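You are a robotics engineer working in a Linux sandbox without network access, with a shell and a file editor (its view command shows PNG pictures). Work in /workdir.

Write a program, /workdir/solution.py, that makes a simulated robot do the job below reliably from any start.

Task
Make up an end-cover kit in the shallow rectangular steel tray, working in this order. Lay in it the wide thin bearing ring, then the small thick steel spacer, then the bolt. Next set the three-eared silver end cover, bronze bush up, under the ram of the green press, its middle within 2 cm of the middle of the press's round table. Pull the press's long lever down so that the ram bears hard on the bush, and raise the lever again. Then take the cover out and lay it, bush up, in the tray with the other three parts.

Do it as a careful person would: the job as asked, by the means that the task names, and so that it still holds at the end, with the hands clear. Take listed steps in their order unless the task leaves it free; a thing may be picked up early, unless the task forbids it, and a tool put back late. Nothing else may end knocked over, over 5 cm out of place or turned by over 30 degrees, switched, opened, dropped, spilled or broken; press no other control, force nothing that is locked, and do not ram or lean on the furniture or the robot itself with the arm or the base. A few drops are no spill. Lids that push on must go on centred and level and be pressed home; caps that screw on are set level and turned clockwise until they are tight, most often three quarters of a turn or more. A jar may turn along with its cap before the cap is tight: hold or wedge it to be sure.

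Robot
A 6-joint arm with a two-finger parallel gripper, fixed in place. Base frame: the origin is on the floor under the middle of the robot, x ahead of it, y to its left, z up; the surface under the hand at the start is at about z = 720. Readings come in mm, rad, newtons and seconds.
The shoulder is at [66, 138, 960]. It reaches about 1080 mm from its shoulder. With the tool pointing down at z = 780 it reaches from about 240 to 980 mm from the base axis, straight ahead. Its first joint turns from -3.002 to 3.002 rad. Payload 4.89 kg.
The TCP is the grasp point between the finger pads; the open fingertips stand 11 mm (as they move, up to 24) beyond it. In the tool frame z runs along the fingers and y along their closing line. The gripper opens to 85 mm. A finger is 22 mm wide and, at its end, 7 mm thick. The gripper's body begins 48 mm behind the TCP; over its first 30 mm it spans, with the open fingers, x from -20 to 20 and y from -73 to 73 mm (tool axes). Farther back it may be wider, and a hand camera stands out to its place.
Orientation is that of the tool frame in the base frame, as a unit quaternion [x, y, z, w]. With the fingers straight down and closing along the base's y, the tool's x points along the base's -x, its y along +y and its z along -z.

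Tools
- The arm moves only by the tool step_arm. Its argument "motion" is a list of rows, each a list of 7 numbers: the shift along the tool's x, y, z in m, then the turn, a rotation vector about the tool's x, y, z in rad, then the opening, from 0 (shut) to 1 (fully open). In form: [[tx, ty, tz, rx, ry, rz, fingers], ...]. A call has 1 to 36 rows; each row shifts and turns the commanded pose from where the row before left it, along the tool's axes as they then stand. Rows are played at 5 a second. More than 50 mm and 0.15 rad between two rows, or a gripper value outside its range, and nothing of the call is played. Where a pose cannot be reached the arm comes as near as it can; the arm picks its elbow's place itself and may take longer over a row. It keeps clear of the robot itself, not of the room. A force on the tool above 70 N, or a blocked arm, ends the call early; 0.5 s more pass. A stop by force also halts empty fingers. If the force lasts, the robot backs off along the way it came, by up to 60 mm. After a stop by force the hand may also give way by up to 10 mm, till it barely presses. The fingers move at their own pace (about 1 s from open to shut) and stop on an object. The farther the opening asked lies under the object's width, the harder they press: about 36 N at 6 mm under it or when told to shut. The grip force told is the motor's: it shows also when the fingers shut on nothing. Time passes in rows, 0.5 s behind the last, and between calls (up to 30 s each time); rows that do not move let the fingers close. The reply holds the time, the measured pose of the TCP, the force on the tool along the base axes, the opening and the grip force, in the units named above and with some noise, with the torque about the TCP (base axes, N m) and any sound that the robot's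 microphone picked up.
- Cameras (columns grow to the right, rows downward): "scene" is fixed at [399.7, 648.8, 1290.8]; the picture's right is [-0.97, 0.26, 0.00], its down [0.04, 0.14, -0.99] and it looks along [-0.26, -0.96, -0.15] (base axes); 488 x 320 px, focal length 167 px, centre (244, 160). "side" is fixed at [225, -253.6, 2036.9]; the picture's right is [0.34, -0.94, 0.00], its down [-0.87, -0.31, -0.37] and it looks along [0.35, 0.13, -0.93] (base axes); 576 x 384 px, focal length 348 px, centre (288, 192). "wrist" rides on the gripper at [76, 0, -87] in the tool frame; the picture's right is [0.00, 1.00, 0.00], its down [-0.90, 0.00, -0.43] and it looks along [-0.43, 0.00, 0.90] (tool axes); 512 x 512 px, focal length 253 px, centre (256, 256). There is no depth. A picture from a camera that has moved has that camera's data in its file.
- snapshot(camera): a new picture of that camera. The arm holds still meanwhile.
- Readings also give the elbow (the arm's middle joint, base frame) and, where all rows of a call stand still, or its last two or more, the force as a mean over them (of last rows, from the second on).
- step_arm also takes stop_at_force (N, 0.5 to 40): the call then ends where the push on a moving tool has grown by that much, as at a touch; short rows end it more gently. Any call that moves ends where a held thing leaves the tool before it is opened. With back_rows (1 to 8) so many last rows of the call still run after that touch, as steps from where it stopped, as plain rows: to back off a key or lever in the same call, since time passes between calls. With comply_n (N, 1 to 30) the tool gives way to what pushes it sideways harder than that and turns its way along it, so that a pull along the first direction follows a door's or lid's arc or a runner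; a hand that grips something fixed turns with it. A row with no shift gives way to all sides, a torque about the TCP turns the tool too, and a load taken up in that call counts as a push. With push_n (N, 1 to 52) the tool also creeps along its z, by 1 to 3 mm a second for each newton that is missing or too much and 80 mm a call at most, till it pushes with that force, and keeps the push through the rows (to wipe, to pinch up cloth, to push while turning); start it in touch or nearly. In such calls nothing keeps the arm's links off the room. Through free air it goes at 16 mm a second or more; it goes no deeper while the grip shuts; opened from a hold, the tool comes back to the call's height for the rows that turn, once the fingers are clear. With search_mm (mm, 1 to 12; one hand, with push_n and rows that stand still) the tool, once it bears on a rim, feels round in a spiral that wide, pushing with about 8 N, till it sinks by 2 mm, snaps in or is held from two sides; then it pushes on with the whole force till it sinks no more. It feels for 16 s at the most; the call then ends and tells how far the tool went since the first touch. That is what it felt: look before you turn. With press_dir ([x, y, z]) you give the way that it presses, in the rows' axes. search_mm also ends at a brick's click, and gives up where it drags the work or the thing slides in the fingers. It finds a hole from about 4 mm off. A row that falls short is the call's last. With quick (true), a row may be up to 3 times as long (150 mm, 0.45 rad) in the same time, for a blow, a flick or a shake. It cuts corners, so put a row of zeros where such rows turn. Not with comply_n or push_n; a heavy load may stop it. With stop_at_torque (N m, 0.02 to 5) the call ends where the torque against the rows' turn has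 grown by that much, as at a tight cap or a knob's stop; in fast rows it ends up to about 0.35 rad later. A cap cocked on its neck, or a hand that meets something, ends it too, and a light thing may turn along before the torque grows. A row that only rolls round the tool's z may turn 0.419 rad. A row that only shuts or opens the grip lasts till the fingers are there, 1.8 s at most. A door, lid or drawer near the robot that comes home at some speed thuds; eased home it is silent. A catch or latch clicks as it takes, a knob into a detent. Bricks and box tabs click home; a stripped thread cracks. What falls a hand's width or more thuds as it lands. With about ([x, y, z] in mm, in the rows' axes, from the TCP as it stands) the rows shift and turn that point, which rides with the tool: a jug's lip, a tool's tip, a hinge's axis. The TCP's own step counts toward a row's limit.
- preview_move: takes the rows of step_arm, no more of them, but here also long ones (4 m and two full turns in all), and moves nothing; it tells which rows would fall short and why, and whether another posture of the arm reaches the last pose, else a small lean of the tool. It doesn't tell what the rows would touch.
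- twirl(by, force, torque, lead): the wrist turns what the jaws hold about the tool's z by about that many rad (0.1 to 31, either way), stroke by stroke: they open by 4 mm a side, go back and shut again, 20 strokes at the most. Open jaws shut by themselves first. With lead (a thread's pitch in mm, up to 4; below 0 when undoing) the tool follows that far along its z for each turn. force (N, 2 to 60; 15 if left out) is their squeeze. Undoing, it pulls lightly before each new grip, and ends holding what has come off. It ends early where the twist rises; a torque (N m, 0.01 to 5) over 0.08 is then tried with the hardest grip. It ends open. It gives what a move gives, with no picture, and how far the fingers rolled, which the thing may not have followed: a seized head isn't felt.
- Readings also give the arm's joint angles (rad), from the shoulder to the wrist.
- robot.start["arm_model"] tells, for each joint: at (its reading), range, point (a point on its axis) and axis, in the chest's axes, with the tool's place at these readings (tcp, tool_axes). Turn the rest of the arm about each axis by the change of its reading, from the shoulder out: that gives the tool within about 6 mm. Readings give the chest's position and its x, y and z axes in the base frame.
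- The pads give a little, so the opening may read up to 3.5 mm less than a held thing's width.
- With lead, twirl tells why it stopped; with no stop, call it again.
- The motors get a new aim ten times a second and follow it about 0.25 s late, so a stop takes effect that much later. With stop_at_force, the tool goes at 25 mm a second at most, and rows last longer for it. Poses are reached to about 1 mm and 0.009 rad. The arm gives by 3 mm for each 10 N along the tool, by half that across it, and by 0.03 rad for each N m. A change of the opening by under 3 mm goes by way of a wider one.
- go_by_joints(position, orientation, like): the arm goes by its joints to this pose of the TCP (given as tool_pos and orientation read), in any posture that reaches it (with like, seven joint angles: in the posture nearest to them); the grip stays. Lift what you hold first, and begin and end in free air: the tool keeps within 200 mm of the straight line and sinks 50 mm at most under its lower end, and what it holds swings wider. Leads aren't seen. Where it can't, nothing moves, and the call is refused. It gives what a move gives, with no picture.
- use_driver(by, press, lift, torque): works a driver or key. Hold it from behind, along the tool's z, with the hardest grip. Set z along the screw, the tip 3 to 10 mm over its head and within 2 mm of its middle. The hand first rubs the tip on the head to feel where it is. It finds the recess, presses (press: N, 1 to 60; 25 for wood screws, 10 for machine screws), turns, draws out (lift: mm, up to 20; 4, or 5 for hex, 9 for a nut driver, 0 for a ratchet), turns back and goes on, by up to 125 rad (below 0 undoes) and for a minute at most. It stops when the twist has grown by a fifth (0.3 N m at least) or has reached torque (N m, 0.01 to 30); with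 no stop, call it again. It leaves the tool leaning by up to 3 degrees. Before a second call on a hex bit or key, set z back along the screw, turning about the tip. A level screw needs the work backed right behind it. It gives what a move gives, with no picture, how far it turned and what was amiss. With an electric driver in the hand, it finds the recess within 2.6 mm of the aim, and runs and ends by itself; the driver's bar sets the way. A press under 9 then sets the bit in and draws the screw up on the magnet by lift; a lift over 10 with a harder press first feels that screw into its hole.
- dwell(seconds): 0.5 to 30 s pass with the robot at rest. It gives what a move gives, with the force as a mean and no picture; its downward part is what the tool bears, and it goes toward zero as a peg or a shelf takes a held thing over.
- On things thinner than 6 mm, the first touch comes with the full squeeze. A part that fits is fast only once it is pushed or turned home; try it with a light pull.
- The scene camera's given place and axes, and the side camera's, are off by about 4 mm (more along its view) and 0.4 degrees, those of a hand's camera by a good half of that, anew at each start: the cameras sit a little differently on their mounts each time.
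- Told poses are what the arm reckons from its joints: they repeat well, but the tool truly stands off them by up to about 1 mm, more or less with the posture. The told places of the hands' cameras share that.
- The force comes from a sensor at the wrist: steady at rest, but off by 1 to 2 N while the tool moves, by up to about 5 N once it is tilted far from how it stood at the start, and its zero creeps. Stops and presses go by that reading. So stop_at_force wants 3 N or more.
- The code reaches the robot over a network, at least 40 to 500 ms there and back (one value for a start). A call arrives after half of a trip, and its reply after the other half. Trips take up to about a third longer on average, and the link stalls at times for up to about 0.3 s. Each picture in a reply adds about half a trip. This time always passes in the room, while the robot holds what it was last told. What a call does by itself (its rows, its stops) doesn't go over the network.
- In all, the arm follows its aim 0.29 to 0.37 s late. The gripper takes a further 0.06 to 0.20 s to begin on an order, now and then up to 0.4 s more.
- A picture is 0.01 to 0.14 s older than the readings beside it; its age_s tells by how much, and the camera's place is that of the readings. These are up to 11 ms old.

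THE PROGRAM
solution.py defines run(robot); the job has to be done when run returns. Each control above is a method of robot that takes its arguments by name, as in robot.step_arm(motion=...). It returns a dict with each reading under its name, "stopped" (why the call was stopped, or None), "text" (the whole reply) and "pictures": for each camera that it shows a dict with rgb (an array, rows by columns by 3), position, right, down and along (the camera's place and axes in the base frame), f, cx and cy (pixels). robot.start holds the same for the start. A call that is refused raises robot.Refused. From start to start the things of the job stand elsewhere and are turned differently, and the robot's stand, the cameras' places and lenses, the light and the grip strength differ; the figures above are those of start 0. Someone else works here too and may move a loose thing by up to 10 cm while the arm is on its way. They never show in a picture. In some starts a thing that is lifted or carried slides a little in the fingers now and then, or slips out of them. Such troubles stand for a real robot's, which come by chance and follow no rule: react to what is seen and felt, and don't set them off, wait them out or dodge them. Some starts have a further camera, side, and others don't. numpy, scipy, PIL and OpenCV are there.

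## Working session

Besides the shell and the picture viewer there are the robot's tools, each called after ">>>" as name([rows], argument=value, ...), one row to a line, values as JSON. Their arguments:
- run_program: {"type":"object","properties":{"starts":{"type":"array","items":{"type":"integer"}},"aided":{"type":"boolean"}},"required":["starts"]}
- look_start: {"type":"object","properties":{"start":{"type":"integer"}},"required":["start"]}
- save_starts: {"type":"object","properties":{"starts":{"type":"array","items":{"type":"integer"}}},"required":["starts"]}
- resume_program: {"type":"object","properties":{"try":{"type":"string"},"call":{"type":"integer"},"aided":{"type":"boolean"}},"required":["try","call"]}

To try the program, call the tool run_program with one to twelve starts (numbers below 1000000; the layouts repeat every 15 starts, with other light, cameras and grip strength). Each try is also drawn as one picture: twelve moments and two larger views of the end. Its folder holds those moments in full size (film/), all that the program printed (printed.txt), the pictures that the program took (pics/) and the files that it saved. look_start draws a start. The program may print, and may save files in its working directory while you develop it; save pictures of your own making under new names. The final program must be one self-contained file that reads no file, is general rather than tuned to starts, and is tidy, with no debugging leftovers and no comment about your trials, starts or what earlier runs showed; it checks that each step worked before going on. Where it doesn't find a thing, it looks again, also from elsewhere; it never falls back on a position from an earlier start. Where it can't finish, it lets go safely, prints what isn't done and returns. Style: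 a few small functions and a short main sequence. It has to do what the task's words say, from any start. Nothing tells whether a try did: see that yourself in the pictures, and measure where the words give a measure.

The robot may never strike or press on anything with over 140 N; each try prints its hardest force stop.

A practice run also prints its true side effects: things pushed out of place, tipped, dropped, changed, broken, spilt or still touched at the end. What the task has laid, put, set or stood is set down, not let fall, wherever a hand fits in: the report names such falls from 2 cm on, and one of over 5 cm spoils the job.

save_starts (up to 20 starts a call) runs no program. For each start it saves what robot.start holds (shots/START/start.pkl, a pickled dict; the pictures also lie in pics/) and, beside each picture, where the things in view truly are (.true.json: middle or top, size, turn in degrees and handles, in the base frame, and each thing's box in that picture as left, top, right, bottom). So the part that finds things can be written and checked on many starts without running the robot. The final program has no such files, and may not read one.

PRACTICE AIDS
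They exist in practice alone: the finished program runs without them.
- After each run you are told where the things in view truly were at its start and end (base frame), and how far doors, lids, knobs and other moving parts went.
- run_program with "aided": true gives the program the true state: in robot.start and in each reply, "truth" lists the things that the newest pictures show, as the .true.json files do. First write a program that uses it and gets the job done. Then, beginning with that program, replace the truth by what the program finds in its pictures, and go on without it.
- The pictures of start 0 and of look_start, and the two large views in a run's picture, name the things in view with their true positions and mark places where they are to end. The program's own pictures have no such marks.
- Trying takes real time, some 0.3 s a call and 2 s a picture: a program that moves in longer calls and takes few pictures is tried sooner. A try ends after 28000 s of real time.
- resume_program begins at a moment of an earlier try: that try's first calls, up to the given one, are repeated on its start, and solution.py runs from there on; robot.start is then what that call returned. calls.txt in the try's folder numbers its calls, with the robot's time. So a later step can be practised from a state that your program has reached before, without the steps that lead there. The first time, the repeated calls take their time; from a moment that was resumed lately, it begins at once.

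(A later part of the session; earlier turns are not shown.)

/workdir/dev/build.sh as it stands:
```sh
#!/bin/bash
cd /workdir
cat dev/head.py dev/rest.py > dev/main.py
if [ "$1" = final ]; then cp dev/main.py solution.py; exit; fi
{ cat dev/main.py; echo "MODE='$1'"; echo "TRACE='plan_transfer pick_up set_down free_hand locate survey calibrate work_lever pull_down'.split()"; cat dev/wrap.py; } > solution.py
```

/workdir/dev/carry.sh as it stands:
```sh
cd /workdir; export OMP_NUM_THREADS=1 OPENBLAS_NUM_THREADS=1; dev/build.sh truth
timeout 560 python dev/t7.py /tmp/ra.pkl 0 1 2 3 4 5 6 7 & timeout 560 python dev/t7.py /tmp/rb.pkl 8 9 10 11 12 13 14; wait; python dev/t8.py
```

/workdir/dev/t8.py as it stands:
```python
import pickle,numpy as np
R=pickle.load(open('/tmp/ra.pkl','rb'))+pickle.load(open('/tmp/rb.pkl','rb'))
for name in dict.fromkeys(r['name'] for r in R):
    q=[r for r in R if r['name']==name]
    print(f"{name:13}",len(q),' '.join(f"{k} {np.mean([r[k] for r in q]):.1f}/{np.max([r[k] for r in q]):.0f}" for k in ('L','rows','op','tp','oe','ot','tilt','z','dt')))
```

```bash
cd /workdir; sed -n 1,330p dev/rest.py
```

```text
Hold = namedtuple("Hold", "name width tool")  # a part, its width between the pads, the tool's frame in the part's


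class Cell:
    """Moves the robot and keeps what is known about the bench."""

    def __init__(self, robot):
        self.robot, self.reading = robot, robot.start
        self.tool, self.opening, self.hold = self.measured(), FULLY_OPEN, None
        self.at, self.shapes, self.set_down = {}, dict(SHAPES), set()
        self.fallen, self.misses = {}, []  # where parts slipped out, and where reaching for one was in vain
        self.camera_error, self.rng = np.zeros(3), np.random.default_rng(0)
        self.overview = [self.view_of(robot.start)]

    def measured(self):
        tool = shift(*self.reading["tool_pos"])
        tool[:3, :3] = Rotation.from_quat(self.reading["orientation"]).as_matrix()
        return tool

    @property
    def width(self):
        return min(self.reading["gripper_width"], FULLY_OPEN)

    def hand(self):
        """Balls that cover the hand and what it holds."""
        if not self.hold:
            return hand_balls(self.width)
        rim = [mark[:2] + (9,) for mark in circle(SHAPES[self.hold.name].radius - 9, 0)[::3]]
        load = inward(self.hold.tool, np.array(rim + [(0, 0, 20)]))
        return np.vstack([hand_balls(self.width), [(*point, 11, 4) for point in load]])

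    def lever(self, angle):
        return self.at[PRESS] @ LEVER_PIVOT @ turn("y", LEVER_LEAN - np.asarray(angle))

    def solids(self, *without):
        solids = [STAND] + [(frame, SHAPES[name].blocks) for name, frame in self.at.items() if name not in without]
        if PRESS in self.at and PRESS not in without:
            solids += [(self.at[PRESS], FITTINGS), (self.lever(0), LEVER_BLOCKS)]
        return solids

    def rows(self, frames, step):
        rows = []
        for last, frame in zip([self.tool, *frames], frames):
            change = np.linalg.inv(last) @ frame
            way, spin = origin(change), Rotation.from_matrix(change[:3, :3]).as_rotvec()
            count = int(max(1, np.ceil(np.linalg.norm(way) / step), np.ceil(np.linalg.norm(spin) / 0.14)))
            for k in range(count):
                ahead = Rotation.from_rotvec(-spin * k / count).apply(way / count / 1000)
                rows.append([*ahead.tolist(), *(spin / count).tolist(), self.opening / FULLY_OPEN])
        return rows

    def play(self, frames, step=45.0, **guard):
        """Moves through the tool frames; tells whether it got to the end."""
        rows = self.rows(frames, step)
        for first in range(0, len(rows), 36):
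            try:
                self.reading = self.robot.step_arm(motion=rows[first:first + 36], **guard)
            except self.robot.Refused as refusal:
                self.tool = self.measured()
                raise Trouble(f"a move was refused ({refusal})") from None
            if self.hold and self.width < 0.7 * self.hold.width - 3:
                self.let_go()
            if self.reading["stopped"] or "out of reach" in self.reading["text"]:
                self.tool = self.measured()
                return False
        self.tool = frames[-1]
        return True

    def let_go(self):
        """Notes that the part is no longer held; it is taken to lie under the hand."""
        part = self.measured() @ np.linalg.inv(self.hold.tool)
        below = shift(*origin(part)[:2], BENCH) @ turn("z", yaw_of(part))
        self.at[self.hold.name] = self.fallen[self.hold.name] = below
        self.hold = None

    def fingers(self, opening):
        self.opening = float(min(opening, FULLY_OPEN))
        self.play([self.tool])
        return self.width

    def back_out(self, frames, step=10.0):
        """Goes back along the frames, from wherever it is among them, to the first."""
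        for _ in range(3):
            nearest = np.linalg.norm(origin(np.array(frames)) - origin(self.tool), axis=-1).argmin()
            if self.play(frames[max(nearest - 1, 0)::-1], step):
                return

    def toll(self, tools):
        """A part is carried low, level and over the bare bench, so that it comes to no harm if it slips."""
        if not self.hold:
            return 1.0
        parts = tools @ np.linalg.inv(self.hold.tool)
        below = origin(parts) * (1, 1, 0) + (0, 0, BENCH)
        beside = nearest_gaps(below, self.solids()) - SHAPES[self.hold.name].radius
        outside = gaps(below, self.at[PRESS], [(-420, 300, -370, 1200, 0, 0, 0)])
        tilt = np.degrees(np.arccos(parts[..., 2, 2].clip(-1, 1)))
        drop = np.maximum(origin(parts)[..., 2] - BENCH, 45)
        return drop / 45 * (2 + tilt / 10 + np.maximum(35 - beside, 0) / 3 + outside / 12)

    def travel(self, goal):
        """Goes through free air, and brings the commanded pose in line with the measured one."""
        frames = [self.tool, *route(self.tool, goal, self.hand(), self.solids(), self.toll, self.rng)]
        hold, arrived = self.hold, self.play(frames[1:])
        if hold is not self.hold:
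            raise Trouble(f"the {hold.name} slipped out of the fingers")
        if not arrived:
            self.back_out(frames, 45.0)
            raise Trouble("the arm was stopped on its way")
        error = np.linalg.inv(self.tool) @ self.measured()
        if Rotation.from_matrix(error[:3, :3]).magnitude() > 0.012:
            self.tool = self.measured()
        elif np.linalg.norm(origin(error)) > 1.3:
            self.tool = self.tool @ shift(*origin(error))

    def view_of(self, reply):
        balls = self.hand()
        return View(reply["pictures"]["wrist"], self.camera_error, outward(self.measured(), balls[:, :3]), balls[:, 3])

    def snapshot(self):
        return self.view_of(self.robot.snapshot(camera="wrist"))

    def look_at(self, target, distance, unlike=()):
        """A view of a point from about that far, steep and unhindered, and unlike the given views."""
        far, heading, slant, roll = grid((1, 1.2, 1.5), np.arange(0, 360, 20), (8, 20, 32, 44, 52), (0, 90, 180, 270))
        eyes = shift(*target) @ pointing(heading, slant) @ shift(z=-far * distance) @ turn("z", roll) @ turn("y", -7)
        tools = eyes @ np.linalg.inv(CAMERA)
        q = joints_for(tools)
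        patch = target + np.array(circle(18, 5)[::6] + circle(42, 5)[::4])[:, None, :3]
        sight = patch + np.linspace(0.1, 0.9, 24)[:, None, None, None] * (origin(eyes)[::4] - patch)
        hidden = (nearest_gaps(sight, self.solids(*PARTS, TRAY)).min(0) < 6).mean(0).repeat(4)
        cost = slant / 25 + 3 * far + 10 * hidden + 0.4 * np.linalg.norm(q - joints_for(self.tool), axis=-1)
        for view in unlike:
            cost += 1.5 * eyes[:, :3, 1] @ view.frame[:3, 1] + 6 * np.maximum(eyes[:, :3, 2] @ view.frame[:3, 2], 0.8)
        high_enough = origin(tools)[:, 2] > BENCH + (60 if PRESS in self.at else 590)
        cost[~high_enough | (clearance(q, hand_balls(FULLY_OPEN), self.solids(), 15.0) < 1)] = np.inf
        for _ in range(3):
            if np.isfinite(cost.min()):
                try:
                    self.travel(tools[cost.argmin()])
                    return self.snapshot()
                except Trouble as trouble:
                    print(f"Looking from elsewhere, as {trouble}.")
                    cost[np.linalg.norm(q - q[cost.argmin()], axis=-1) < 1] = np.inf
        raise Trouble("there is no place to look from")


# ------------------------------------------------------------------ looking for things
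def in_tray(cell, frame):
    return TRAY in cell.at and (abs(inward(cell.at[TRAY], origin(frame))[:2]) < TRAY_INSIDE).all()


def in_press(cell, frame):
    return origin(frame)[2] > BENCH + PRESS_TABLE / 2 and apart(frame, cell.at[PRESS]) < 100


def on_its_rim(frame):
    return frame[2, 2] < 0.1


def floor_under(cell, name, frame):
    return TRAY_FLOOR if name in PARTS and in_tray(cell, frame) else 0.0


def restings(cell, name, near, radius):
    """The ways that a thing may rest around near: its shape, its frame in that shape's, and how high
    above the floor. A part may lie or lean on other things where it fell, and roll anywhere on its rim."""
    shape, levels, tilts = cell.shapes[name], {0}, ()
    if name in PARTS and apart(shift(*near), cell.at[PRESS]) < radius + 100:
        levels |= {PRESS_BASE, PRESS_TABLE}
    if name in cell.fallen:
        fell_here = apart(shift(*near), cell.fallen[name]) + radius < 330
        levels |= {17, 24, PRESS_BASE} if fell_here else set()
        tilts = [tilt for tilt in TUMBLES[name] if fell_here or tilt == 90]
    return [(shape, np.eye(4), level) for level in levels] + [(*tipped(shape, tilt), 0) for tilt in tilts]


def may_rest(cell, name, pose, places):
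    """Which of the places would bear a thing in that pose, and have room for it."""
    if name == PRESS:
        return np.linalg.norm(places[:, :2], axis=-1) < 1200
    solids = cell.solids(name, *PARTS if name == TRAY else ())
    bearers = [solid for solid in solids if name in cell.fallen or solid[1] is not FITTINGS]
    borne = nearest_gaps(places, bearers + [(cell.at[PRESS], BENCH_TOP)]) <= TRAY_FLOOR
    gap = nearest_gaps(places + (0, 0, 8), solids)
    return borne & (gap > 3 if pose[2, 2] == 1 else gap > 16 if on_its_rim(pose) else gap < SHAPES[name].radius - 3)


def trust(cell, frame):
    """An odd way of resting counts for less, and for less still each time that it has come to nothing."""
    if frame[2, 2] == 1 and (origin(frame)[2] <= BENCH + TRAY_FLOOR or in_press(cell, frame)):
        return 1.0
    misses = sum(np.linalg.norm((origin(frame) - origin(miss)) / (30, 30, 4)) < 1 for miss in cell.misses)
    return (1.15 if on_its_rim(frame) else 0.88) * 0.9**misses


def spot(cell, name, views, near, radius, shun=()):
    """Where a thing shows best in the views, on a free place around near, and how well."""
    def allowed(places):
        fresh = [np.linalg.norm((places - origin(place))[:, :2], axis=-1) > 40 for place in shun]
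        return np.all([may_rest(cell, name, pose, places), *fresh], 0)

    found, floor = [], floor_under(cell, name, shift(*near))
    for shape, pose, level in restings(cell, name, near, radius):
        frame, fit = find(shape, views, np.array([*near[:2], BENCH + (level or floor)]), radius, allowed)
        frame[2, 3] = BENCH + (level or floor_under(cell, name, frame))
        found.append((frame @ pose, fit * trust(cell, frame @ pose)))
    frame, fit = max(found, key=lambda result: result[1])
    if name in cell.at and SHAPES[name].period == 180 and frame[:2, 0] @ cell.at[name][:2, 0] < 0:
        frame = frame @ turn("z", 180)
    return frame, fit


def survey(cell, lap):
    """New views of the whole bench, from other places on each lap."""
    if PRESS not in cell.at:
        headings = np.array([(0, -50), (50, 100), (-100, 0)][lap % 3]) + 9 * lap
        targets, distance = outward(turn("z", headings), np.array([(650.0, 0, BENCH)]))[:, 0], 800
    else:
        middles = np.array([(-280, -170, 0), (-280, 130, 0), (-280, 430, 0), (80, 210, 0)])
        targets, distance = outward(cell.at[PRESS], middles + (40 * lap, -50 * lap, 0)), 400 - 40 * lap
    return [cell.look_at(target, distance, cell.overview[-1:] * bool(lap)) for target in targets]


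def guesses(cell, name):
    """Places worth a close look, with the fit to ask for there: where the thing was last or where it
    fell, then what ever new surveys suggest."""
    if name in cell.at:
        yield cell.at[name], SHAPES[name].sure * (0.85 if name in cell.fallen else 1)
    for lap in range(4):
        if name in cell.fallen:
            yield cell.fallen[name], SHAPES[name].sure * (0.85 - 0.04 * lap)
        if lap or name in cell.at:
            cell.overview = survey(cell, lap)
        middle = (0, 0, BENCH) if name == PRESS else outward(cell.at[PRESS], np.array([(-60.0, 100, 0)]))[0]
        tried = []
        for _ in range(3):
            frame, fit = spot(cell, name, cell.overview, middle, 1200 if name == PRESS else 560, tried)
            if fit < SHAPES[name].sure / 2:
                break
            tried.append(frame)
            yield frame, SHAPES[name].sure * (1 - 0.07 * lap)


def locate(cell, name, looks=1):
    """Finds a thing, and makes sure of it in the middle of that many close views."""
    distance = 170 + 1.3 * SHAPES[name].radius if PRESS in cell.at else 720
    looks = 2 if name in cell.fallen else looks
    for guess, needed in guesses(cell, name):
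        views = []
        while len(views) < looks + 2:
            views.append(cell.look_at(origin(guess) + (0, 0, 15), distance, views))
            frame, fit = spot(cell, name, views[-looks:], origin(guess), 130)
            as_expected = name in cell.set_down and apart(frame, cell.at[name]) < 6
            if fit >= needed * (0.7 if as_expected else 1) and apart(frame, guess) < 30 and len(views) >= looks:
                cell.at[name] = frame
                return frame
            if fit >= 0.7 * needed:
                guess = frame
            elif len(views) > looks:
                break
    raise Trouble(f"the {name} was not found")


def calibrate(cell):
    """Works out how the camera really sits, from four views of the cover."""
    for _ in range(3):
        middle = origin(locate(cell, COVER))
        views, lhs, rhs = [], [], []
        for _ in range(4):
            view = cell.look_at(middle + (0, 0, FLUSH), 210, views)
            views.append(view)
            seen = origin(spot(cell, COVER, [view], middle, 15)[0]) + (0, 0, FLUSH)
            ray = (seen - origin(view.frame)) / np.linalg.norm(seen - origin(view.frame))
            across = np.eye(3) - np.outer(ray, ray)
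            lhs.append(across @ np.hstack([np.eye(3), -view.frame[:3, :2]]))
            rhs.append(across @ (seen - middle - (0, 0, FLUSH)))
        lhs, rhs = np.vstack(lhs), np.concatenate(rhs)
        fix = np.linalg.solve(lhs.T @ lhs + np.diag([0, 0, 0.5, 0.03, 0.03]), lhs.T @ rhs)
        if abs(lhs @ fix - rhs).max() < 2.5:
            cell.camera_error = cell.camera_error + (fix[3], fix[4], 0)
            return


def take_stock(cell):
    locate(cell, PRESS)
    cell.overview = survey(cell, 0)
    calibrate(cell)
    locate(cell, PRESS, looks=3)
    for name in (TRAY, BOLT, SPACER, RING):
        locate(cell, name)


# ------------------------------------------------------------------ planning a transfer
# A grip has a width, and a frame in the part's that lies level with the pads' lowest corner. The
# first of a part's grips is the usual one; the others are for when it lies close to something.
Grip = namedtuple("Grip", "width frame")
GRIPS = {RING: [Grip(68, shift(z=2.5))] + [Grip(11, shift(0, wall, 2.5)) for wall in (28.3, -28.3)],
         SPACER: [Grip(42, shift(z=2.5)), Grip(42, shift(z=8.0))],
         BOLT: [Grip(10, shift(z=2.0))] + [Grip(58, shift(0, aside, 2.0) @ turn("z", 90)) for aside in (0, 6, -6)],
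         COVER: [Grip(53, shift(z=10.0))]}
TILTS, HEADINGS, PRESS_HEADINGS = np.arange(-40, 51, 10), np.arange(0, 360, 15), np.arange(-40, 41, 10)
ROOMY, TIGHT = (22, 0.0), (12, -2.5)  # how much wider than the part the fingers open, and the slack


def tool_for(grip, tilt):
    """The tool's frame in the part's."""
    lean = np.radians(tilt)
    rise = 11 * abs(np.sin(lean)) + 10 * np.cos(lean)
    return grip.frame @ shift(z=rise) @ pointing(0.0, tilt) @ shift(z=10 - finger_tip(grip.width))


def way_in(cell, frame):
    """The shifts, from outside to none, by which the hand comes to a part at this frame."""
    if in_press(cell, frame):
        steps = np.array([(-165, 0, 15), (-80, 0, 12), (-40, 0, 12), (0, 0, 12), (0, 0, 0)])
        return shift(*(steps @ cell.at[PRESS][:3, :3].T).T)
    return shift(z=np.array([45, 32, 14, 0]))


def spine(name, frames):
    """Points along the middle of a part at these frames, and how far the part stands out from them."""
    x0, x1, _, half, _, _, rounding = SHAPES[name].blocks[0]
    return outward(frames, np.array([(x0, 0, 5), (0, 0, 5), (x1, 0, 5)])), rounding + half


def rate(cell, solids, frames, tools, opening, slack=0.0, free=3.0):
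    """How good it is to hold a part at frames[place, heading] with each of the tool frames: 0 where
    it is unsafe, else more than 1. free is the room that the part itself has there."""
    hand, poses = hand_balls(min(opening, FULLY_OPEN)), frames[:, :, None] @ tools
    q = joints_for(way_in(cell, frames[0, 0])[:, None, None, None] @ poses)
```

```bash
cd /workdir; sed -n 330,650p dev/rest.py
```

```text
    q = joints_for(way_in(cell, frames[0, 0])[:, None, None, None] @ poses)
    room = np.minimum(free, 3.0)[..., None] * ((q > JOINT_LOW) & (q < JOINT_HIGH)).all((0, -1))
    for posture in q[::-1]:
        good = room >= 1
        room[good] = np.minimum(room[good], clearance(posture[good], hand, solids, slack))
    awkward = 0.6 * np.arccos(-poses[..., 2, 2]) + 0.3 * abs(q[-1, ..., 4] - np.pi / 2) + 0.08 * abs(q[-1, ..., 5])
    return np.where(room < 1, 0, room + 1.5 - awkward)


def spread(frame, xs, ys, headings=HEADINGS):
    """Frames [place, heading] on a grid in the given frame."""
    return frame @ shift(*grid(xs, ys))[:, None] @ turn("z", headings)


def tray_places(cell, name, tools, width, *without):
    """Places in the tray, rated also by the room that they leave for the cover. The far side is filled
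    first, so that the later parts need not pass over the earlier ones."""
    spans = [np.linspace(-half, half, int(half / 3) + 1) for half in TRAY_INSIDE - spine(name, np.eye(4))[1] - 8]
    places = spread(cell.at[TRAY] @ shift(z=TRAY_FLOOR), *spans)
    (points, thickness), solids = spine(name, places), cell.solids(name, *without)
    free = (nearest_gaps(points, solids).min(-1) - thickness) / 4
    if name != COVER and COVER not in cell.set_down:
        grip = GRIPS[COVER][0]
        last, rating = tray_places(cell, COVER, tool_for(grip, TILTS), grip.width, name)
        gap = np.linalg.norm(points[..., None, :2] - origin(last)[:, 0, :2], axis=-1).min(-2) - thickness
        left = np.minimum((gap - SHAPES[COVER].radius) / 4, rating.max((1, 2)) - 1).max(-1)
        free = np.minimum(free, np.maximum(left, 1))
    depth = inward(cell.at[PRESS], origin(places))[..., :1] * (-1 if name == COVER else 1)
    return places, rate(cell, solids, places, tools, width + 12, free=free) * (1 + (depth - depth.min()) / 1000)


def press_places(cell, name, tools, width):
    places = spread(cell.at[PRESS] @ shift(z=PRESS_TABLE), [-2], [0], PRESS_HEADINGS)
    return places, rate(cell, cell.solids(name), places, tools, width + 12)


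def bench_places(cell, name, tools, width):
    places = spread(cell.at[PRESS], np.arange(-380, -180, 45), np.arange(-130, 320, 55))
    free = (nearest_gaps(origin(places), cell.solids(name)) - SHAPES[name].radius) / 25
    nearness = 1 - apart(places[:, :1, None], cell.tool) / 4000
    return places, rate(cell, cell.solids(name), places, tools, width + 22, free=free) * nearness


def grips_in_reach(cell, name):
    """The ways to take a part, best first: its frames, their ratings, tool frames, width and opening."""
    frame = cell.at[name]
    picks = spread(frame, [0], [0], (0, 180) if SHAPES[name].period else HEADINGS)
    if in_press(cell, frame):
        picks = spread(frame, [0], [0], yaw_of(cell.at[PRESS]) - yaw_of(frame) + PRESS_HEADINGS)
    if on_its_rim(frame):
        picks = np.hstack([picks, picks @ shift(z=SHAPES[name].blocks[0][5]) @ turn("x", 180)])
    for spare, slack in (ROOMY, TIGHT):
        for grip in GRIPS[name]:
            tools = tool_for(grip, TILTS)
            taking = rate(cell, cell.solids(name), picks, tools, grip.width + spare, slack)[0]
            if taking.any():
                yield picks[0], taking, tools, grip.width, grip.width + spare


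def plan_transfer(cell, name, destination):
    """How to hold a part, how far to open for it, and the frames to take it from and to set it at: that
    is a free place on the bench if no one grip serves both where it lies and where it is to go."""
    usual = GRIPS[name][0]
    if not destination(cell, name, tool_for(usual, TILTS), usual.width)[1].any():
        raise Trouble(f"there is no room for the {name}")
    for picks, taking, tools, width, opening in grips_in_reach(cell, name):
        places, setting = destination(cell, name, tools, width)
        both = np.minimum(taking.max(0), setting)
        if both.max() < max(1, min(taking.max(), setting.max(), 3.5) - 1):
            onward = setting.max((0, 1)) if setting.any() else 1.0
            places, setting = bench_places(cell, name, tools, width)
            later = np.minimum(setting, onward).max((1, 2), keepdims=True)
            both = np.minimum(np.minimum(taking.max(0), setting), later)
        if both.max() >= 1:
            place, heading, tilt = np.unravel_index((both + 0.1 * setting).argmax(), both.shape)
            return Hold(name, width, tools[tilt]), opening, picks[taking[:, tilt].argmax()], places[place, heading]
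    raise Trouble(f"there is no safe way to move the {name}")


# ------------------------------------------------------------------ taking and setting down
def feel_down(cell, way, beyond):
    """Follows the way in gently, and that much deeper; tells how far short of its end the hand stopped."""
    if cell.play(way[1:-1], 5, stop_at_force=7):
        cell.play([shift(z=-beyond) @ way[-1]], 1.5, stop_at_force=4.5)
    x, y, z = origin(cell.measured()) - origin(way[-1])
    return np.linalg.norm([x, y, max(z, 0)])


def pick_up(cell, hold, opening, frame):
    name, way = hold.name, way_in(cell, frame) @ frame @ hold.tool
    cell.fingers(opening)
    cell.travel(way[0])
    try:
        if not in_press(cell, frame) and name not in cell.fallen:
            cell.play(way[1:2], 5, stop_at_force=7)
            seen, fit = spot(cell, name, [cell.snapshot()], origin(frame), 30)
            if fit < 0.6 * SHAPES[name].sure or apart(seen, frame) > 12:
                raise Trouble(f"the {name} is no longer where it was")
        perched = name in cell.fallen and origin(frame)[2] > BENCH + TRAY_FLOOR and not in_press(cell, frame)
        if feel_down(cell, way, 10 if perched else 0) > 8:
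            raise Trouble(f"the fingers met something on the way to the {name}")
        if not -7 < cell.fingers(0) - hold.width < 5:
            cell.fingers(opening)
            raise Trouble(f"the {name} was not between the fingers")
        cell.hold, cell.misses = hold, []
        cell.set_down.discard(name)
        del cell.at[name]
    finally:
        cell.back_out(way)
    if not cell.hold:
        raise Trouble(f"the {name} slipped out of the fingers")


def set_down(cell, frame, tolerance=14):
    hold, way = cell.hold, way_in(cell, frame) @ frame @ cell.hold.tool
    cell.travel(way[0])
    try:
        short = feel_down(cell, way, 6)
        if not cell.hold:
            raise Trouble(f"the {hold.name} slipped out of the fingers")
        if short > tolerance:
            raise Trouble(f"the {hold.name} met something on the way down")
        cell.at[hold.name], cell.hold = frame, None
        cell.set_down.add(hold.name)
        cell.fallen.pop(hold.name, None)
        cell.fingers(hold.width + 12)
    finally:
        cell.back_out(way)


def free_hand(cell):
    """Sets down whatever the hand still holds: on a free place of the bench, or else right where it is."""
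    for _ in range(3):
        if cell.hold:
            places, rating = bench_places(cell, cell.hold.name, cell.hold.tool[None], cell.hold.width)
            try:
                set_down(cell, places[np.unravel_index(rating.argmax(), rating.shape)[:2]], 40)
            except Trouble as trouble:
                print(f"While freeing the hand: {trouble}.")
    if cell.hold:
        above, width = cell.tool, cell.hold.width
        cell.play([shift(z=BENCH - origin(above)[2]) @ above], 3, stop_at_force=5)
        if cell.hold:
            cell.let_go()
        cell.fingers(width + 12)
        cell.play([above], 10)


def bring(cell, name, destination, arrived):
    """Moves a part until it has been set down, and is seen, where it is to be."""
    cell.misses = []
    for _ in range(16):
        if arrived(cell, name) and name in cell.set_down:
            return
        if len(cell.misses) > 5:
            break
        cell.misses.append(cell.at[name])
        try:
            hold, opening, source, target = plan_transfer(cell, name, destination)
            pick_up(cell, hold, opening, source)
            set_down(cell, target)
        except Trouble as trouble:
            print(f"Trying again: {trouble}.")
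            free_hand(cell)
    raise Trouble(f"the {name} could not be brought to its place")


def lies_in_tray(cell, name):
    """Looks at the tray, at what has been laid in it, and at the part."""
    laid = {part: np.linalg.inv(cell.at[TRAY]) @ cell.at[part] for part in PARTS if in_tray(cell, cell.at[part])}
    tray = locate(cell, TRAY)
    cell.at.update({part: tray @ frame for part, frame in laid.items()})
    frame = locate(cell, name)
    points, thickness = spine(name, frame)
    return in_tray(cell, frame) and nearest_gaps(points, cell.solids(name)).min() > thickness - 6


def stands_under_ram(cell, name):
    frame = locate(cell, name)
    return in_press(cell, frame) and apart(frame, cell.at[PRESS]) < 9


def lay_in_tray(cell, name):
    try:
        bring(cell, name, tray_places, lies_in_tray)
    except Trouble as trouble:
        if not in_tray(cell, cell.at[name]):
            raise
        print(f"The {name} is left as it fell into the tray, as {trouble}.")


def check_kit(cell):
    for name in PARTS:
        if not in_tray(cell, locate(cell, name)):
            lay_in_tray(cell, name)


# ------------------------------------------------------------------ the lever
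FREE_TRAVEL, BUSH_MET, BUSH_HOME, LEVER_END = 68.0, 95.0, 105.0, 114.5  # angles of the lever
HARD_PUSH, HARDEST_PUSH = 46.0, 60.0
LOOSE_GRIP = HANDLE_WIDTH + 8


def round_handle(cell, angle, opening, heading, swing, tilt, flip):
    """Tool frames with the fingers round the handle from the side, the one that pulls close to it. The
    hand starts out turned by swing, for a longer reach."""
    lever = cell.lever(angle)
    z = (cell.at[PRESS] @ pointing(heading + swing * np.clip(1 - angle / FREE_TRAVEL, 0, 1), tilt))[..., :3, 2]
    y = np.cross(z, lever[..., :3, 2]) * np.asarray(flip)[..., None]
    y /= np.linalg.norm(y, axis=-1, keepdims=True)
    tool = np.tile(np.eye(4), y.shape[:-1] + (1, 1))
    tool[..., :3, :] = np.stack(np.broadcast_arrays(np.cross(y, z), y, z, origin(lever @ shift(z=HANDLE_RADIUS))), -1)
    return tool @ shift(0, flip * (opening - LOOSE_GRIP) / 2, 22 - finger_tip(opening))


def plan_stroke(cell):
    """The hand's frame as a function of the lever's angle and the opening: clear over the whole stroke,
    and with the pad as square to the load as can be."""
    ways = grid(np.arange(-80, -39, 5), (0, 15, 30), np.arange(40, 91, 10), (-1, 1))
    hand, solids = hand_balls(FULLY_OPEN), cell.solids()
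    room = [clearance(joints_for(round_handle(cell, 0, LOOSE_GRIP, *ways) @ shift(z=-90)), hand, solids)]
    for angle in range(-3, 126, 8):
        for opening in (LOOSE_GRIP, FULLY_OPEN)[:2 if angle > 0 else 1]:
            q = joints_for(round_handle(cell, angle, opening, *ways))
            room += [clearance(q, hand_balls(opening), solids[:-1] + [(cell.lever(angle), LEVER_BLOCKS[:1])]),
                     clearance(q, BODY_BALLS, [(cell.lever(angle), LEVER_BLOCKS)])]
    room = np.min(room, 0)
    square = abs(round_handle(cell, BUSH_HOME, FULLY_OPEN, *ways)[:, :3, 1] @ cell.lever(BUSH_HOME)[:3, 0])
    k = np.argmax(np.minimum(room, 2.5) + 8 * square - ways[1] / 100 - 9 * (room < 1))
    if room[k] < 1:
        raise Trouble("the lever is out of reach")
    return lambda angle, opening=LOOSE_GRIP: round_handle(cell, angle, opening, *(way[k] for way in ways))


def handle_is_there(cell):
    width = cell.fingers(HANDLE_WIDTH - 10)
    cell.fingers(FULLY_OPEN)
    return abs(width - HANDLE_WIDTH) < 7


def pull_down(cell, hand_at):
    """Pulls until the ram bears hard; tells whether it pressed the bush home. The fingers stay against
    their open stop, where the handle cannot force them."""
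    aim, angle, push, met = FREE_TRAVEL, 0.0, 0.0, False
    moving = cell.play(hand_at(np.linspace(0, aim, 25), FULLY_OPEN), 20)
    while moving and max(angle, aim - 8) < LEVER_END and push < (HARD_PUSH if angle > BUSH_HOME else HARDEST_PUSH):
        aim += np.clip((HARD_PUSH + 8 - push) / 13, 0.5, 3.0)
        moving = cell.play([hand_at(aim, FULLY_OPEN)], 5)
        angle, push = lever_angle(cell, hand_at), cell.lever(aim)[:3, 0] @ cell.reading["force"]
        met |= push > 14 and angle < BUSH_MET
    if met and angle > BUSH_HOME:
        cell.shapes[COVER] = SHAPES[COVER]._replace(marks=cover_marks(FLUSH))
    return cell.shapes[COVER] is not SHAPES[COVER] and push >= HARD_PUSH and BUSH_HOME < angle < LEVER_END


def lever_angle(cell, hand_at):
    """The lever's angle while the open hand bears on its handle."""
    angles = np.arange(0, 125, 0.25)
    off = np.linalg.norm(origin(hand_at(angles, FULLY_OPEN)) - origin(cell.measured()), axis=-1)
    return angles[off.argmin()] - np.degrees((cell.width - FULLY_OPEN + LOOSE_GRIP - HANDLE_WIDTH) / 2 / HANDLE_RADIUS)


def raise_lever(cell, hand_at):
    cell.play([hand_at(lever_angle(cell, hand_at))], 10)
    cell.fingers(LOOSE_GRIP)
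    cell.back_out(hand_at(np.arange(2, 131, 3)), 20)
    cell.play(hand_at(np.arange(1.5, -3.5, -0.5)), 5, stop_at_force=6)
    cell.play([hand_at(0)], 10)
    if not handle_is_there(cell):
        raise Trouble("the lever did not come up with the hand")


def work_lever(cell):
    """One stroke down and up; tells whether it pressed the bush."""
    hand_at = plan_stroke(cell)
    cell.fingers(FULLY_OPEN)
    cell.travel(hand_at(0) @ shift(z=-90))
    try:
        if not (cell.play([hand_at(0)], 5, stop_at_force=8) and handle_is_there(cell)):
            return False
        pressed = pull_down(cell, hand_at)
        raise_lever(cell, hand_at)
        return pressed
    finally:
        cell.play([cell.tool @ shift(z=-90)], 20)


def press_bush(cell):
    for _ in range(3):
        bring(cell, COVER, press_places, stands_under_ram)
        if work_lever(cell):
            return
        print("Trying again: the ram was not felt to push the bush home.")
        locate(cell, PRESS, looks=3)
    raise Trouble("the bush could not be pressed")


# ------------------------------------------------------------------ the job
STEPS = [("find the things", take_stock),
         ("lay the ring in the tray", lay_in_tray, RING),
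         ("lay the spacer in the tray", lay_in_tray, SPACER),
         ("lay the bolt in the tray", lay_in_tray, BOLT),
         ("press the cover's bush and raise the lever", press_bush),
         ("lay the cover in the tray", lay_in_tray, COVER),
         ("see that all four parts are in the tray", check_kit)]


def run(robot):
    cell = Cell(robot)
    for done, (_, step, *parts) in enumerate(STEPS):
        try:
            step(cell, *parts)
        except Trouble as trouble:
            print(f"Stopped, as {trouble}. Not done: {'; '.join(what for what, *_ in STEPS[done:])}.")
            return
    print("The kit is made up.")
```

```bash
cd /workdir; timeout 570 bash dev/carry.sh 2>&1 | tail -40
```

```text
bearing ring  15 L 551.3/1034 rows 23.7/42 op 27.2/120 tp 0.0/0 oe 12.5/88 ot 206.4/232 tilt 1.9/5 z 48.2/50 dt 0.4/1
spacer        15 L 558.3/792 rows 24.8/33 op 10.1/152 tp 0.0/0 oe 3.5/52 ot 165.9/196 tilt 1.9/3 z 49.5/63 dt 0.3/1
bolt          15 L 447.0/589 rows 21.3/33 op 0.0/0 tp 0.0/0 oe 8.3/124 ot 102.4/136 tilt 2.2/4 z 49.2/65 dt 0.2/0
end cover     30 L 363.2/522 rows 19.0/42 op 0.0/0 tp 20.4/120 oe 3.5/64 ot 67.6/176 tilt 2.5/14 z 55.0/55 dt 0.2/0
```

```bash
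cd /workdir; cat dev/slips.py; dev/build.sh vision; cat dev/slips.py >> solution.py; cp dev/head.py dev/head_v6.py; cp dev/rest.py dev/rest_v6.py
```

```text
_rng=np.random.default_rng(); _left=[6]; _play2=Cell.play; _t0=time.monotonic()
def play2(self,frames,step=45.0,**guard):
    if self.hold and not guard and step==45.0 and len(frames)>6 and _left[0]>0 and _rng.random()<0.5:
        _left[0]-=1; name=self.hold.name; n=len(frames)
        k=int(np.clip(n*_rng.uniform(0.05,1)**0.6+1,3,n)); rows=self.rows(frames[:k],step)
        for r in rows[-2:]: r[6]=min(1,(self.width+14)/85)
        for f in range(0,len(rows),36): self.reading=self.robot.step_arm(motion=rows[f:f+36])
        self.tool=self.measured(); self.opening=0.0; _play2(self,[self.tool])
        if self.hold: say('SABFAIL',name); return False
        say('SAB',name,k,n); _pending.append(name); return False
    return _play2(self,frames,step,**guard)
Cell.play=play2; _pending=[]
_locate2=locate
def locate(cell,name,looks=1):
    n0=len(PICS)
    try: return _locate2(cell,name,looks)
    finally:
        if name in cell.fallen:
            k=KNOWN[name]; f=cell.at[name]; mid=origin(f@shift(z=SHAPES[name].blocks[0][5]/2))
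            say('RES',name,'first' if name in _pending else 'again','true tilt',k['tilt'],'z',k['centre'][2],'tray' if in_tray(cell,shift(*k['centre'])) else 'bench','| seen tilt',round(np.degrees(np.arccos(f[2,2].clip(-1,1)))),'err',mid-k['centre'],'pics',len(PICS)-n0)
            if name in _pending: _pending.remove(name)
        if len(PICS)>170: raise SystemError('too many pictures')
```

>>> run_program(starts=[3310,67,71,78,84], aided=true)

```text
start 3310: the program ran to its end; ended at 666 s after 256 calls; force stops 0; side effects: none; picture: runs/018_start3310/film.png
truly, at the start (base frame, mm): bearing outer ring middle [483.0, -43.0, 728.0], turned -174.0 degrees; steel drip tray middle [880.0, -186.0, 732.0], turned -58.0 degrees; steel spacer middle [625.0, -246.0, 729.0], turned -119.0 degrees; bolt middle [432.0, -239.0, 729.0], turned 71.0 degrees; bearing end cover middle [531.0, -174.0, 730.0], turned -98.0 degrees; arbor press table top [730.0, -400.0, 760.0], turned -90.0 degrees; press lever middle [833.0, -459.0, 1086.0], turned to -0.0 degrees (shut 0.0, open 118.0); steel drip tray top [880.0, -186.0, 723.0], turned -58.0 degrees
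truly, at the end (base frame, mm): bearing outer ring middle [932.0, -174.0, 732.0], turned -107.0 degrees; steel drip tray middle [880.0, -186.0, 732.0], turned -58.0 degrees; steel spacer middle [881.0, -133.0, 733.0], turned 144.0 degrees; bolt middle [812.0, -172.0, 733.0], turned -150.0 degrees; bearing end cover middle [854.0, -225.0, 734.0], turned 69.0 degrees; arbor press table top [730.0, -400.0, 760.0], turned -90.0 degrees; press lever middle [833.0, -459.0, 1086.0], turned to -0.0 degrees (shut 0.0, open 118.0); steel drip tray top [880.0, -186.0, 723.0], turned -58.0 degrees; bronze bush middle [854.0, -225.0, 734.0], slid to 10.7 (shut 0.0, open 11.0); press ram middle [730.0, -400.0, 926.0], slid to 0.0 (shut 0.0, open 45.0); gauge lifting lever middle [645.0, -74.0, 858.0], turned to -0.0 degrees (shut 0.0, open 60.0); red degreaser wick tin middle [900.0, 26.0, 744.0], turned -90.0 degrees; gauge plunger middle [640.0, -30.0, 801.0], slid to -0.0 (shut 0.0, open 37.0)
truly, parts that move: press lever turns from 0 (shut) to 118 (open) degrees: -0 at the start, -0 to 109.5 on the way, -0 at the end; press ram slides from 0 (shut) to 45 (open) mm: 0 at the start, 0 to 38.2 on the way, 0 at the end; heater switch turns from 0 (shut) to 90 (open) degrees: 0 at the start, 0 to 0 on the way, 0 at the end; gauge lifting lever turns from 0 (shut) to 60 (open) degrees: -0 at the start, -0 to -0 on the way, -0 at the end; bronze bush slides from 0 (shut) to 11 (open) mm: 0 at the start, 0 to 10.7 on the way, 10.7 at the end; gauge plunger slides from 0 (shut) to 37 (open) mm: -0 at the start, -0 to -0 on the way, -0 at the end; gauge power key slides from 0 (shut) to 2 (open) mm: -0 at the start, -0 to -0 on the way, -0 at the end; black clamp lever turns from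 0 (shut) to 90 (open) degrees: 0 at the start, 0 to 0 on the way, 0 at the end
Trying again: the bearing ring slipped out of the fingers.
Trying again: the spacer slipped out of the fingers.
Trying again: the end cover slipped out of the fingers.
Trying again: the end cover slipped out of the fingers.
Trying again: the end cover slipped out of the fingers.
Trying again: the end cover slipped out of the fingers.
The kit is made up.

start 67: the program ran to its end; ended at 536 s after 221 calls; force stops 0; side effects: none; picture: runs/018_start67/film.png
truly, at the start (base frame, mm): bearing outer ring middle [657.0, 291.0, 728.0], turned 147.0 degrees; steel drip tray middle [436.0, 804.0, 732.0], turned -15.0 degrees; steel spacer middle [749.0, 406.0, 729.0], turned 97.0 degrees; bolt middle [293.0, 380.0, 729.0], turned -63.0 degrees; bearing end cover middle [474.0, 589.0, 730.0], turned -6.0 degrees; arbor press table top [600.0, 630.0, 760.0], turned 0.0 degrees; press lever middle [659.0, 733.0, 1086.0], turned to -0.0 degrees (shut 0.0, open 118.0); steel drip tray top [436.0, 804.0, 723.0], turned -15.0 degrees
truly, at the end (base frame, mm): bearing outer ring middle [432.0, 862.0, 732.0], turned -168.0 degrees; steel drip tray middle [436.0, 804.0, 732.0], turned -15.0 degrees; steel spacer middle [485.0, 828.0, 733.0], turned 82.0 degrees; bolt middle [469.0, 739.0, 733.0], turned -120.0 degrees; bearing end cover middle [404.0, 774.0, 734.0], turned 83.0 degrees; arbor press table top [600.0, 630.0, 760.0], turned 0.0 degrees; press lever middle [659.0, 733.0, 1086.0], turned to -0.0 degrees (shut 0.0, open 118.0); steel drip tray top [436.0, 804.0, 723.0], turned -15.0 degrees; bronze bush middle [404.0, 774.0, 734.0], slid to 10.7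 (shut 0.0, open 11.0); red degreaser wick tin middle [230.0, 759.0, 744.0], turned 0.0 degrees; gauge lifting lever middle [274.0, 545.0, 858.0], turned to -0.0 degrees (shut 0.0, open 60.0); press ram middle [600.0, 630.0, 926.0], slid to 0.0 (shut 0.0, open 45.0); gauge plunger middle [230.0, 540.0, 801.0], slid to -0.0 (shut 0.0, open 37.0)
truly, parts that move: press lever turns from 0 (shut) to 118 (open) degrees: -0 at the start, -0 to 109.4 on the way, -0 at the end; press ram slides from 0 (shut) to 45 (open) mm: 0 at the start, 0 to 38.2 on the way, 0 at the end; heater switch turns from 0 (shut) to 90 (open) degrees: 0 at the start, 0 to 0 on the way, 0 at the end; safety gear drawer slides from 0 (shut) to 360 (open) mm: 0 at the start, 0 to 0 on the way, 0 at the end; gauge lifting lever turns from 0 (shut) to 60 (open) degrees: -0 at the start, -0 to -0 on the way, -0 at the end; bronze bush slides from 0 (shut) to 11 (open) mm: 0 at the start, 0 to 10.7 on the way, 10.7 at the end; gauge plunger slides from 0 (shut) to 37 (open) mm: -0 at the start, -0 to -0 on the way, -0 at the end; black clamp lever turns from 0 (shut) to 90 (open) degrees: 0 at the start, 0 to 0 on the way, 0 at the end
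Trying again: the end cover slipped out of the fingers.
Trying again: the end cover slipped out of the fingers.
Trying again: the end cover slipped out of the fingers.
The kit is made up.

start 71: the program ran to its end; ended at 536 s after 220 calls; force stops 0; side effects: none; picture: runs/018_start71/film.png
truly, at the start (base frame, mm): bearing outer ring middle [523.0, -120.0, 728.0], turned -49.0 degrees; steel drip tray middle [523.0, 345.0, 732.0], turned 135.0 degrees; steel spacer middle [554.0, 65.0, 729.0], turned 151.0 degrees; bolt middle [282.0, 250.0, 729.0], turned 163.0 degrees; bearing end cover middle [469.0, 130.0, 730.0], turned 41.0 degrees; arbor press table top [693.0, 269.0, 760.0], turned -45.0 degrees; press lever middle [807.0, 300.0, 1086.0], turned to -0.0 degrees (shut 0.0, open 118.0); steel drip tray top [523.0, 345.0, 723.0], turned 135.0 degrees
truly, at the end (base frame, mm): bearing outer ring middle [548.0, 393.0, 732.0], turned 11.0 degrees; steel drip tray middle [523.0, 345.0, 732.0], turned 135.0 degrees; steel spacer middle [572.0, 332.0, 733.0], turned 135.0 degrees; bolt middle [519.0, 266.0, 730.0], turned -153.0 degrees; bearing end cover middle [483.0, 331.0, 734.0], turned 34.0 degrees; arbor press table top [693.0, 269.0, 760.0], turned -45.0 degrees; press lever middle [807.0, 300.0, 1086.0], turned to -0.0 degrees (shut 0.0, open 118.0); steel drip tray top [523.0, 345.0, 723.0], turned 135.0 degrees; gauge lifting lever middle [402.0, 439.0, 858.0], turned to -0.0 degrees (shut 0.0, open 60.0); bronze bush middle [483.0, 331.0, 734.0], slid to 10.7 (shut 0.0, open 11.0); gauge plunger middle [368.0, 467.0, 801.0], slid to -0.0 (shut 0.0, open 37.0); press ram middle [693.0, 269.0, 926.0], slid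 to 0.0 (shut 0.0, open 45.0); red degreaser wick tin middle [490.0, 590.0, 744.0], turned -45.0 degrees
truly, parts that move: press lever turns from 0 (shut) to 118 (open) degrees: -0 at the start, -0 to 109.4 on the way, -0 at the end; press ram slides from 0 (shut) to 45 (open) mm: 0 at the start, 0 to 38.2 on the way, 0 at the end; heater switch turns from 0 (shut) to 90 (open) degrees: 0 at the start, 0 to 0 on the way, 0 at the end; bronze bush slides from 0 (shut) to 11 (open) mm: 0 at the start, 0 to 10.7 on the way, 10.7 at the end; safety gear drawer slides from 0 (shut) to 360 (open) mm: 0 at the start, 0 to 0 on the way, 0 at the end; gauge lifting lever turns from 0 (shut) to 60 (open) degrees: -0 at the start, -0 to -0 on the way, -0 at the end; gauge plunger slides from 0 (shut) to 37 (open) mm: -0 at the start, -0 to -0 on the way, -0 at the end; bolts drawer slides from 0 (shut) to 360 (open) mm: 0 at the start, 0 to 0 on the way, 0 at the end
Trying again: the bolt slipped out of the fingers.
Trying again: the bolt slipped out of the fingers.
Trying again: the end cover slipped out of the fingers.
The kit is made up.

start 78: the program ran to its end; ended at 593 s after 218 calls; force stops 0; side effects: none; picture: runs/018_start78/film.png
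truly, at the start (base frame, mm): bearing outer ring middle [518.0, -534.0, 728.0], turned -127.0 degrees; steel drip tray middle [659.0, -687.0, 732.0], turned -135.0 degrees; steel spacer middle [214.0, -633.0, 729.0], turned 95.0 degrees; bolt middle [319.0, -323.0, 729.0], turned -145.0 degrees; bearing end cover middle [439.0, -354.0, 730.0], turned -127.0 degrees; arbor press table top [445.0, -728.0, 760.0], turned -135.0 degrees; press lever middle [476.0, -843.0, 1086.0], turned to -0.0 degrees (shut 0.0, open 118.0); steel drip tray top [659.0, -687.0, 723.0], turned -135.0 degrees
truly, at the end (base frame, mm): bearing outer ring middle [707.0, -709.0, 732.0], turned -147.0 degrees; steel drip tray middle [659.0, -687.0, 732.0], turned -135.0 degrees; steel spacer middle [670.0, -758.0, 733.0], turned 98.0 degrees; bolt middle [679.0, -640.0, 733.0], turned -61.0 degrees; bearing end cover middle [616.0, -674.0, 734.0], turned -82.0 degrees; arbor press table top [445.0, -728.0, 760.0], turned -135.0 degrees; press lever middle [476.0, -843.0, 1086.0], turned to -0.0 degrees (shut 0.0, open 118.0); steel drip tray top [659.0, -687.0, 723.0], turned -135.0 degrees; bronze bush middle [616.0, -674.0, 734.0], slid to 10.7 (shut 0.0, open 11.0); press ram middle [445.0, -728.0, 926.0], slid to 0.0 (shut 0.0, open 45.0); gauge lifting lever middle [616.0, -438.0, 858.0], turned to -0.0 degrees (shut 0.0, open 60.0); red degreaser wick tin middle [786.0, -546.0, 744.0], turned -135.0 degrees; gauge plunger middle [643.0, -403.0, 801.0], slid to -0.0 (shut 0.0, open 37.0)
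truly, parts that move: press lever turns from 0 (shut) to 118 (open) degrees: -0 at the start, -0 to 109.5 on the way, -0 at the end; press ram slides from 0 (shut) to 45 (open) mm: 0 at the start, 0 to 38.2 on the way, 0 at the end; heater switch turns from 0 (shut) to 90 (open) degrees: 0 at the start, 0 to 0 on the way, 0 at the end; safety gear drawer slides from 0 (shut) to 360 (open) mm: 0 at the start, 0 to 0 on the way, 0 at the end; gauge lifting lever turns from 0 (shut) to 60 (open) degrees: -0 at the start, -0 to -0 on the way, -0 at the end; bronze bush slides from 0 (shut) to 11 (open) mm: 0 at the start, 0 to 10.7 on the way, 10.7 at the end; gauge plunger slides from 0 (shut) to 37 (open) mm: -0 at the start, -0 to -0 on the way, -0 at the end; bolts drawer slides from 0 (shut) to 360 (open) mm: 0 at the start, 0 to 0 on the way, 0 at the end
Trying again: the spacer slipped out of the fingers.
Trying again: the spacer slipped out of the fingers.
Trying again: the end cover slipped out of the fingers.
The kit is made up.

start 84: the program ran to its end; ended at 575 s after 202 calls; force stops 0; side effects: none; picture: runs/018_start84/film.png
truly, at the start (base frame, mm): bearing outer ring middle [488.0, -276.0, 728.0], turned 156.0 degrees; steel drip tray middle [949.0, -78.0, 732.0], turned -99.0 degrees; steel spacer middle [646.0, -155.0, 729.0], turned 150.0 degrees; bolt middle [335.0, -205.0, 729.0], turned -100.0 degrees; bearing end cover middle [485.0, 40.0, 730.0], turned 180.0 degrees; arbor press table top [780.0, -250.0, 760.0], turned -90.0 degrees; press lever middle [883.0, -309.0, 1086.0], turned to -0.0 degrees (shut 0.0, open 118.0); steel drip tray top [949.0, -78.0, 723.0], turned -99.0 degrees
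truly, at the end (base frame, mm): bearing outer ring middle [1004.0, -67.0, 732.0], turned 170.0 degrees; steel drip tray middle [949.0, -78.0, 732.0], turned -99.0 degrees; steel spacer middle [960.0, -118.0, 733.0], turned 102.0 degrees; bolt middle [830.0, -109.0, 726.0], turned -92.0 degrees; bearing end cover middle [485.0, 40.0, 730.0], turned 180.0 degrees; arbor press table top [780.0, -250.0, 760.0], turned -90.0 degrees; press lever middle [883.0, -309.0, 1086.0], turned to -0.0 degrees (shut 0.0, open 118.0); steel drip tray top [949.0, -78.0, 723.0], turned -99.0 degrees; gauge lifting lever middle [695.0, 76.0, 858.0], turned to -0.0 degrees (shut 0.0, open 60.0); press ram middle [780.0, -250.0, 926.0], slid to 0.0 (shut 0.0, open 45.0); red degreaser wick tin middle [950.0, 157.0, 744.0], turned -90.0 degrees; bronze bush middle [485.0, 40.0, 741.0], slid to 0.0 (shut 0.0, open 11.0)
truly, parts that move: press lever turns from 0 (shut) to 118 (open) degrees: -0 at the start, -0 to -0 on the way, -0 at the end; press ram slides from 0 (shut) to 45 (open) mm: 0 at the start, 0 to 0 on the way, 0 at the end; heater switch turns from 0 (shut) to 90 (open) degrees: 0 at the start, 0 to 0 on the way, 0 at the end; gauge lifting lever turns from 0 (shut) to 60 (open) degrees: -0 at the start, -0 to -0 on the way, -0 at the end; bronze bush slides from 0 (shut) to 11 (open) mm: 0 at the start, 0 to 0 on the way, 0 at the end; gauge plunger slides from 0 (shut) to 37 (open) mm: -0 at the start, -0 to -0 on the way, -0 at the end; bolts drawer slides from 0 (shut) to 360 (open) mm: 0 at the start, 0 to 0 on the way, 0 at the end; gauge power key slides from 0 (shut) to 2 (open) mm: -0 at the start, -0 to -0 on the way, -0 at the end
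Trying again: the bearing ring slipped out of the fingers.
Trying again: the spacer slipped out of the fingers.
Trying again: the bolt slipped out of the fingers.
Trying again: the bolt slipped out of the fingers.
Trying again: the fingers met something on the way to the bolt.
Trying again: the fingers met something on the way to the bolt.
Trying again: the fingers met something on the way to the bolt.
Trying again: the fingers met something on the way to the bolt.
Trying again: the fingers met something on the way to the bolt.
Trying again: the fingers met something on the way to the bolt.
Stopped, as the bolt could not be brought to its place. Not done: lay the bolt in the tray; press the cover's bush and raise the lever; lay the cover in the tray; see that all four parts are in the tray.
```

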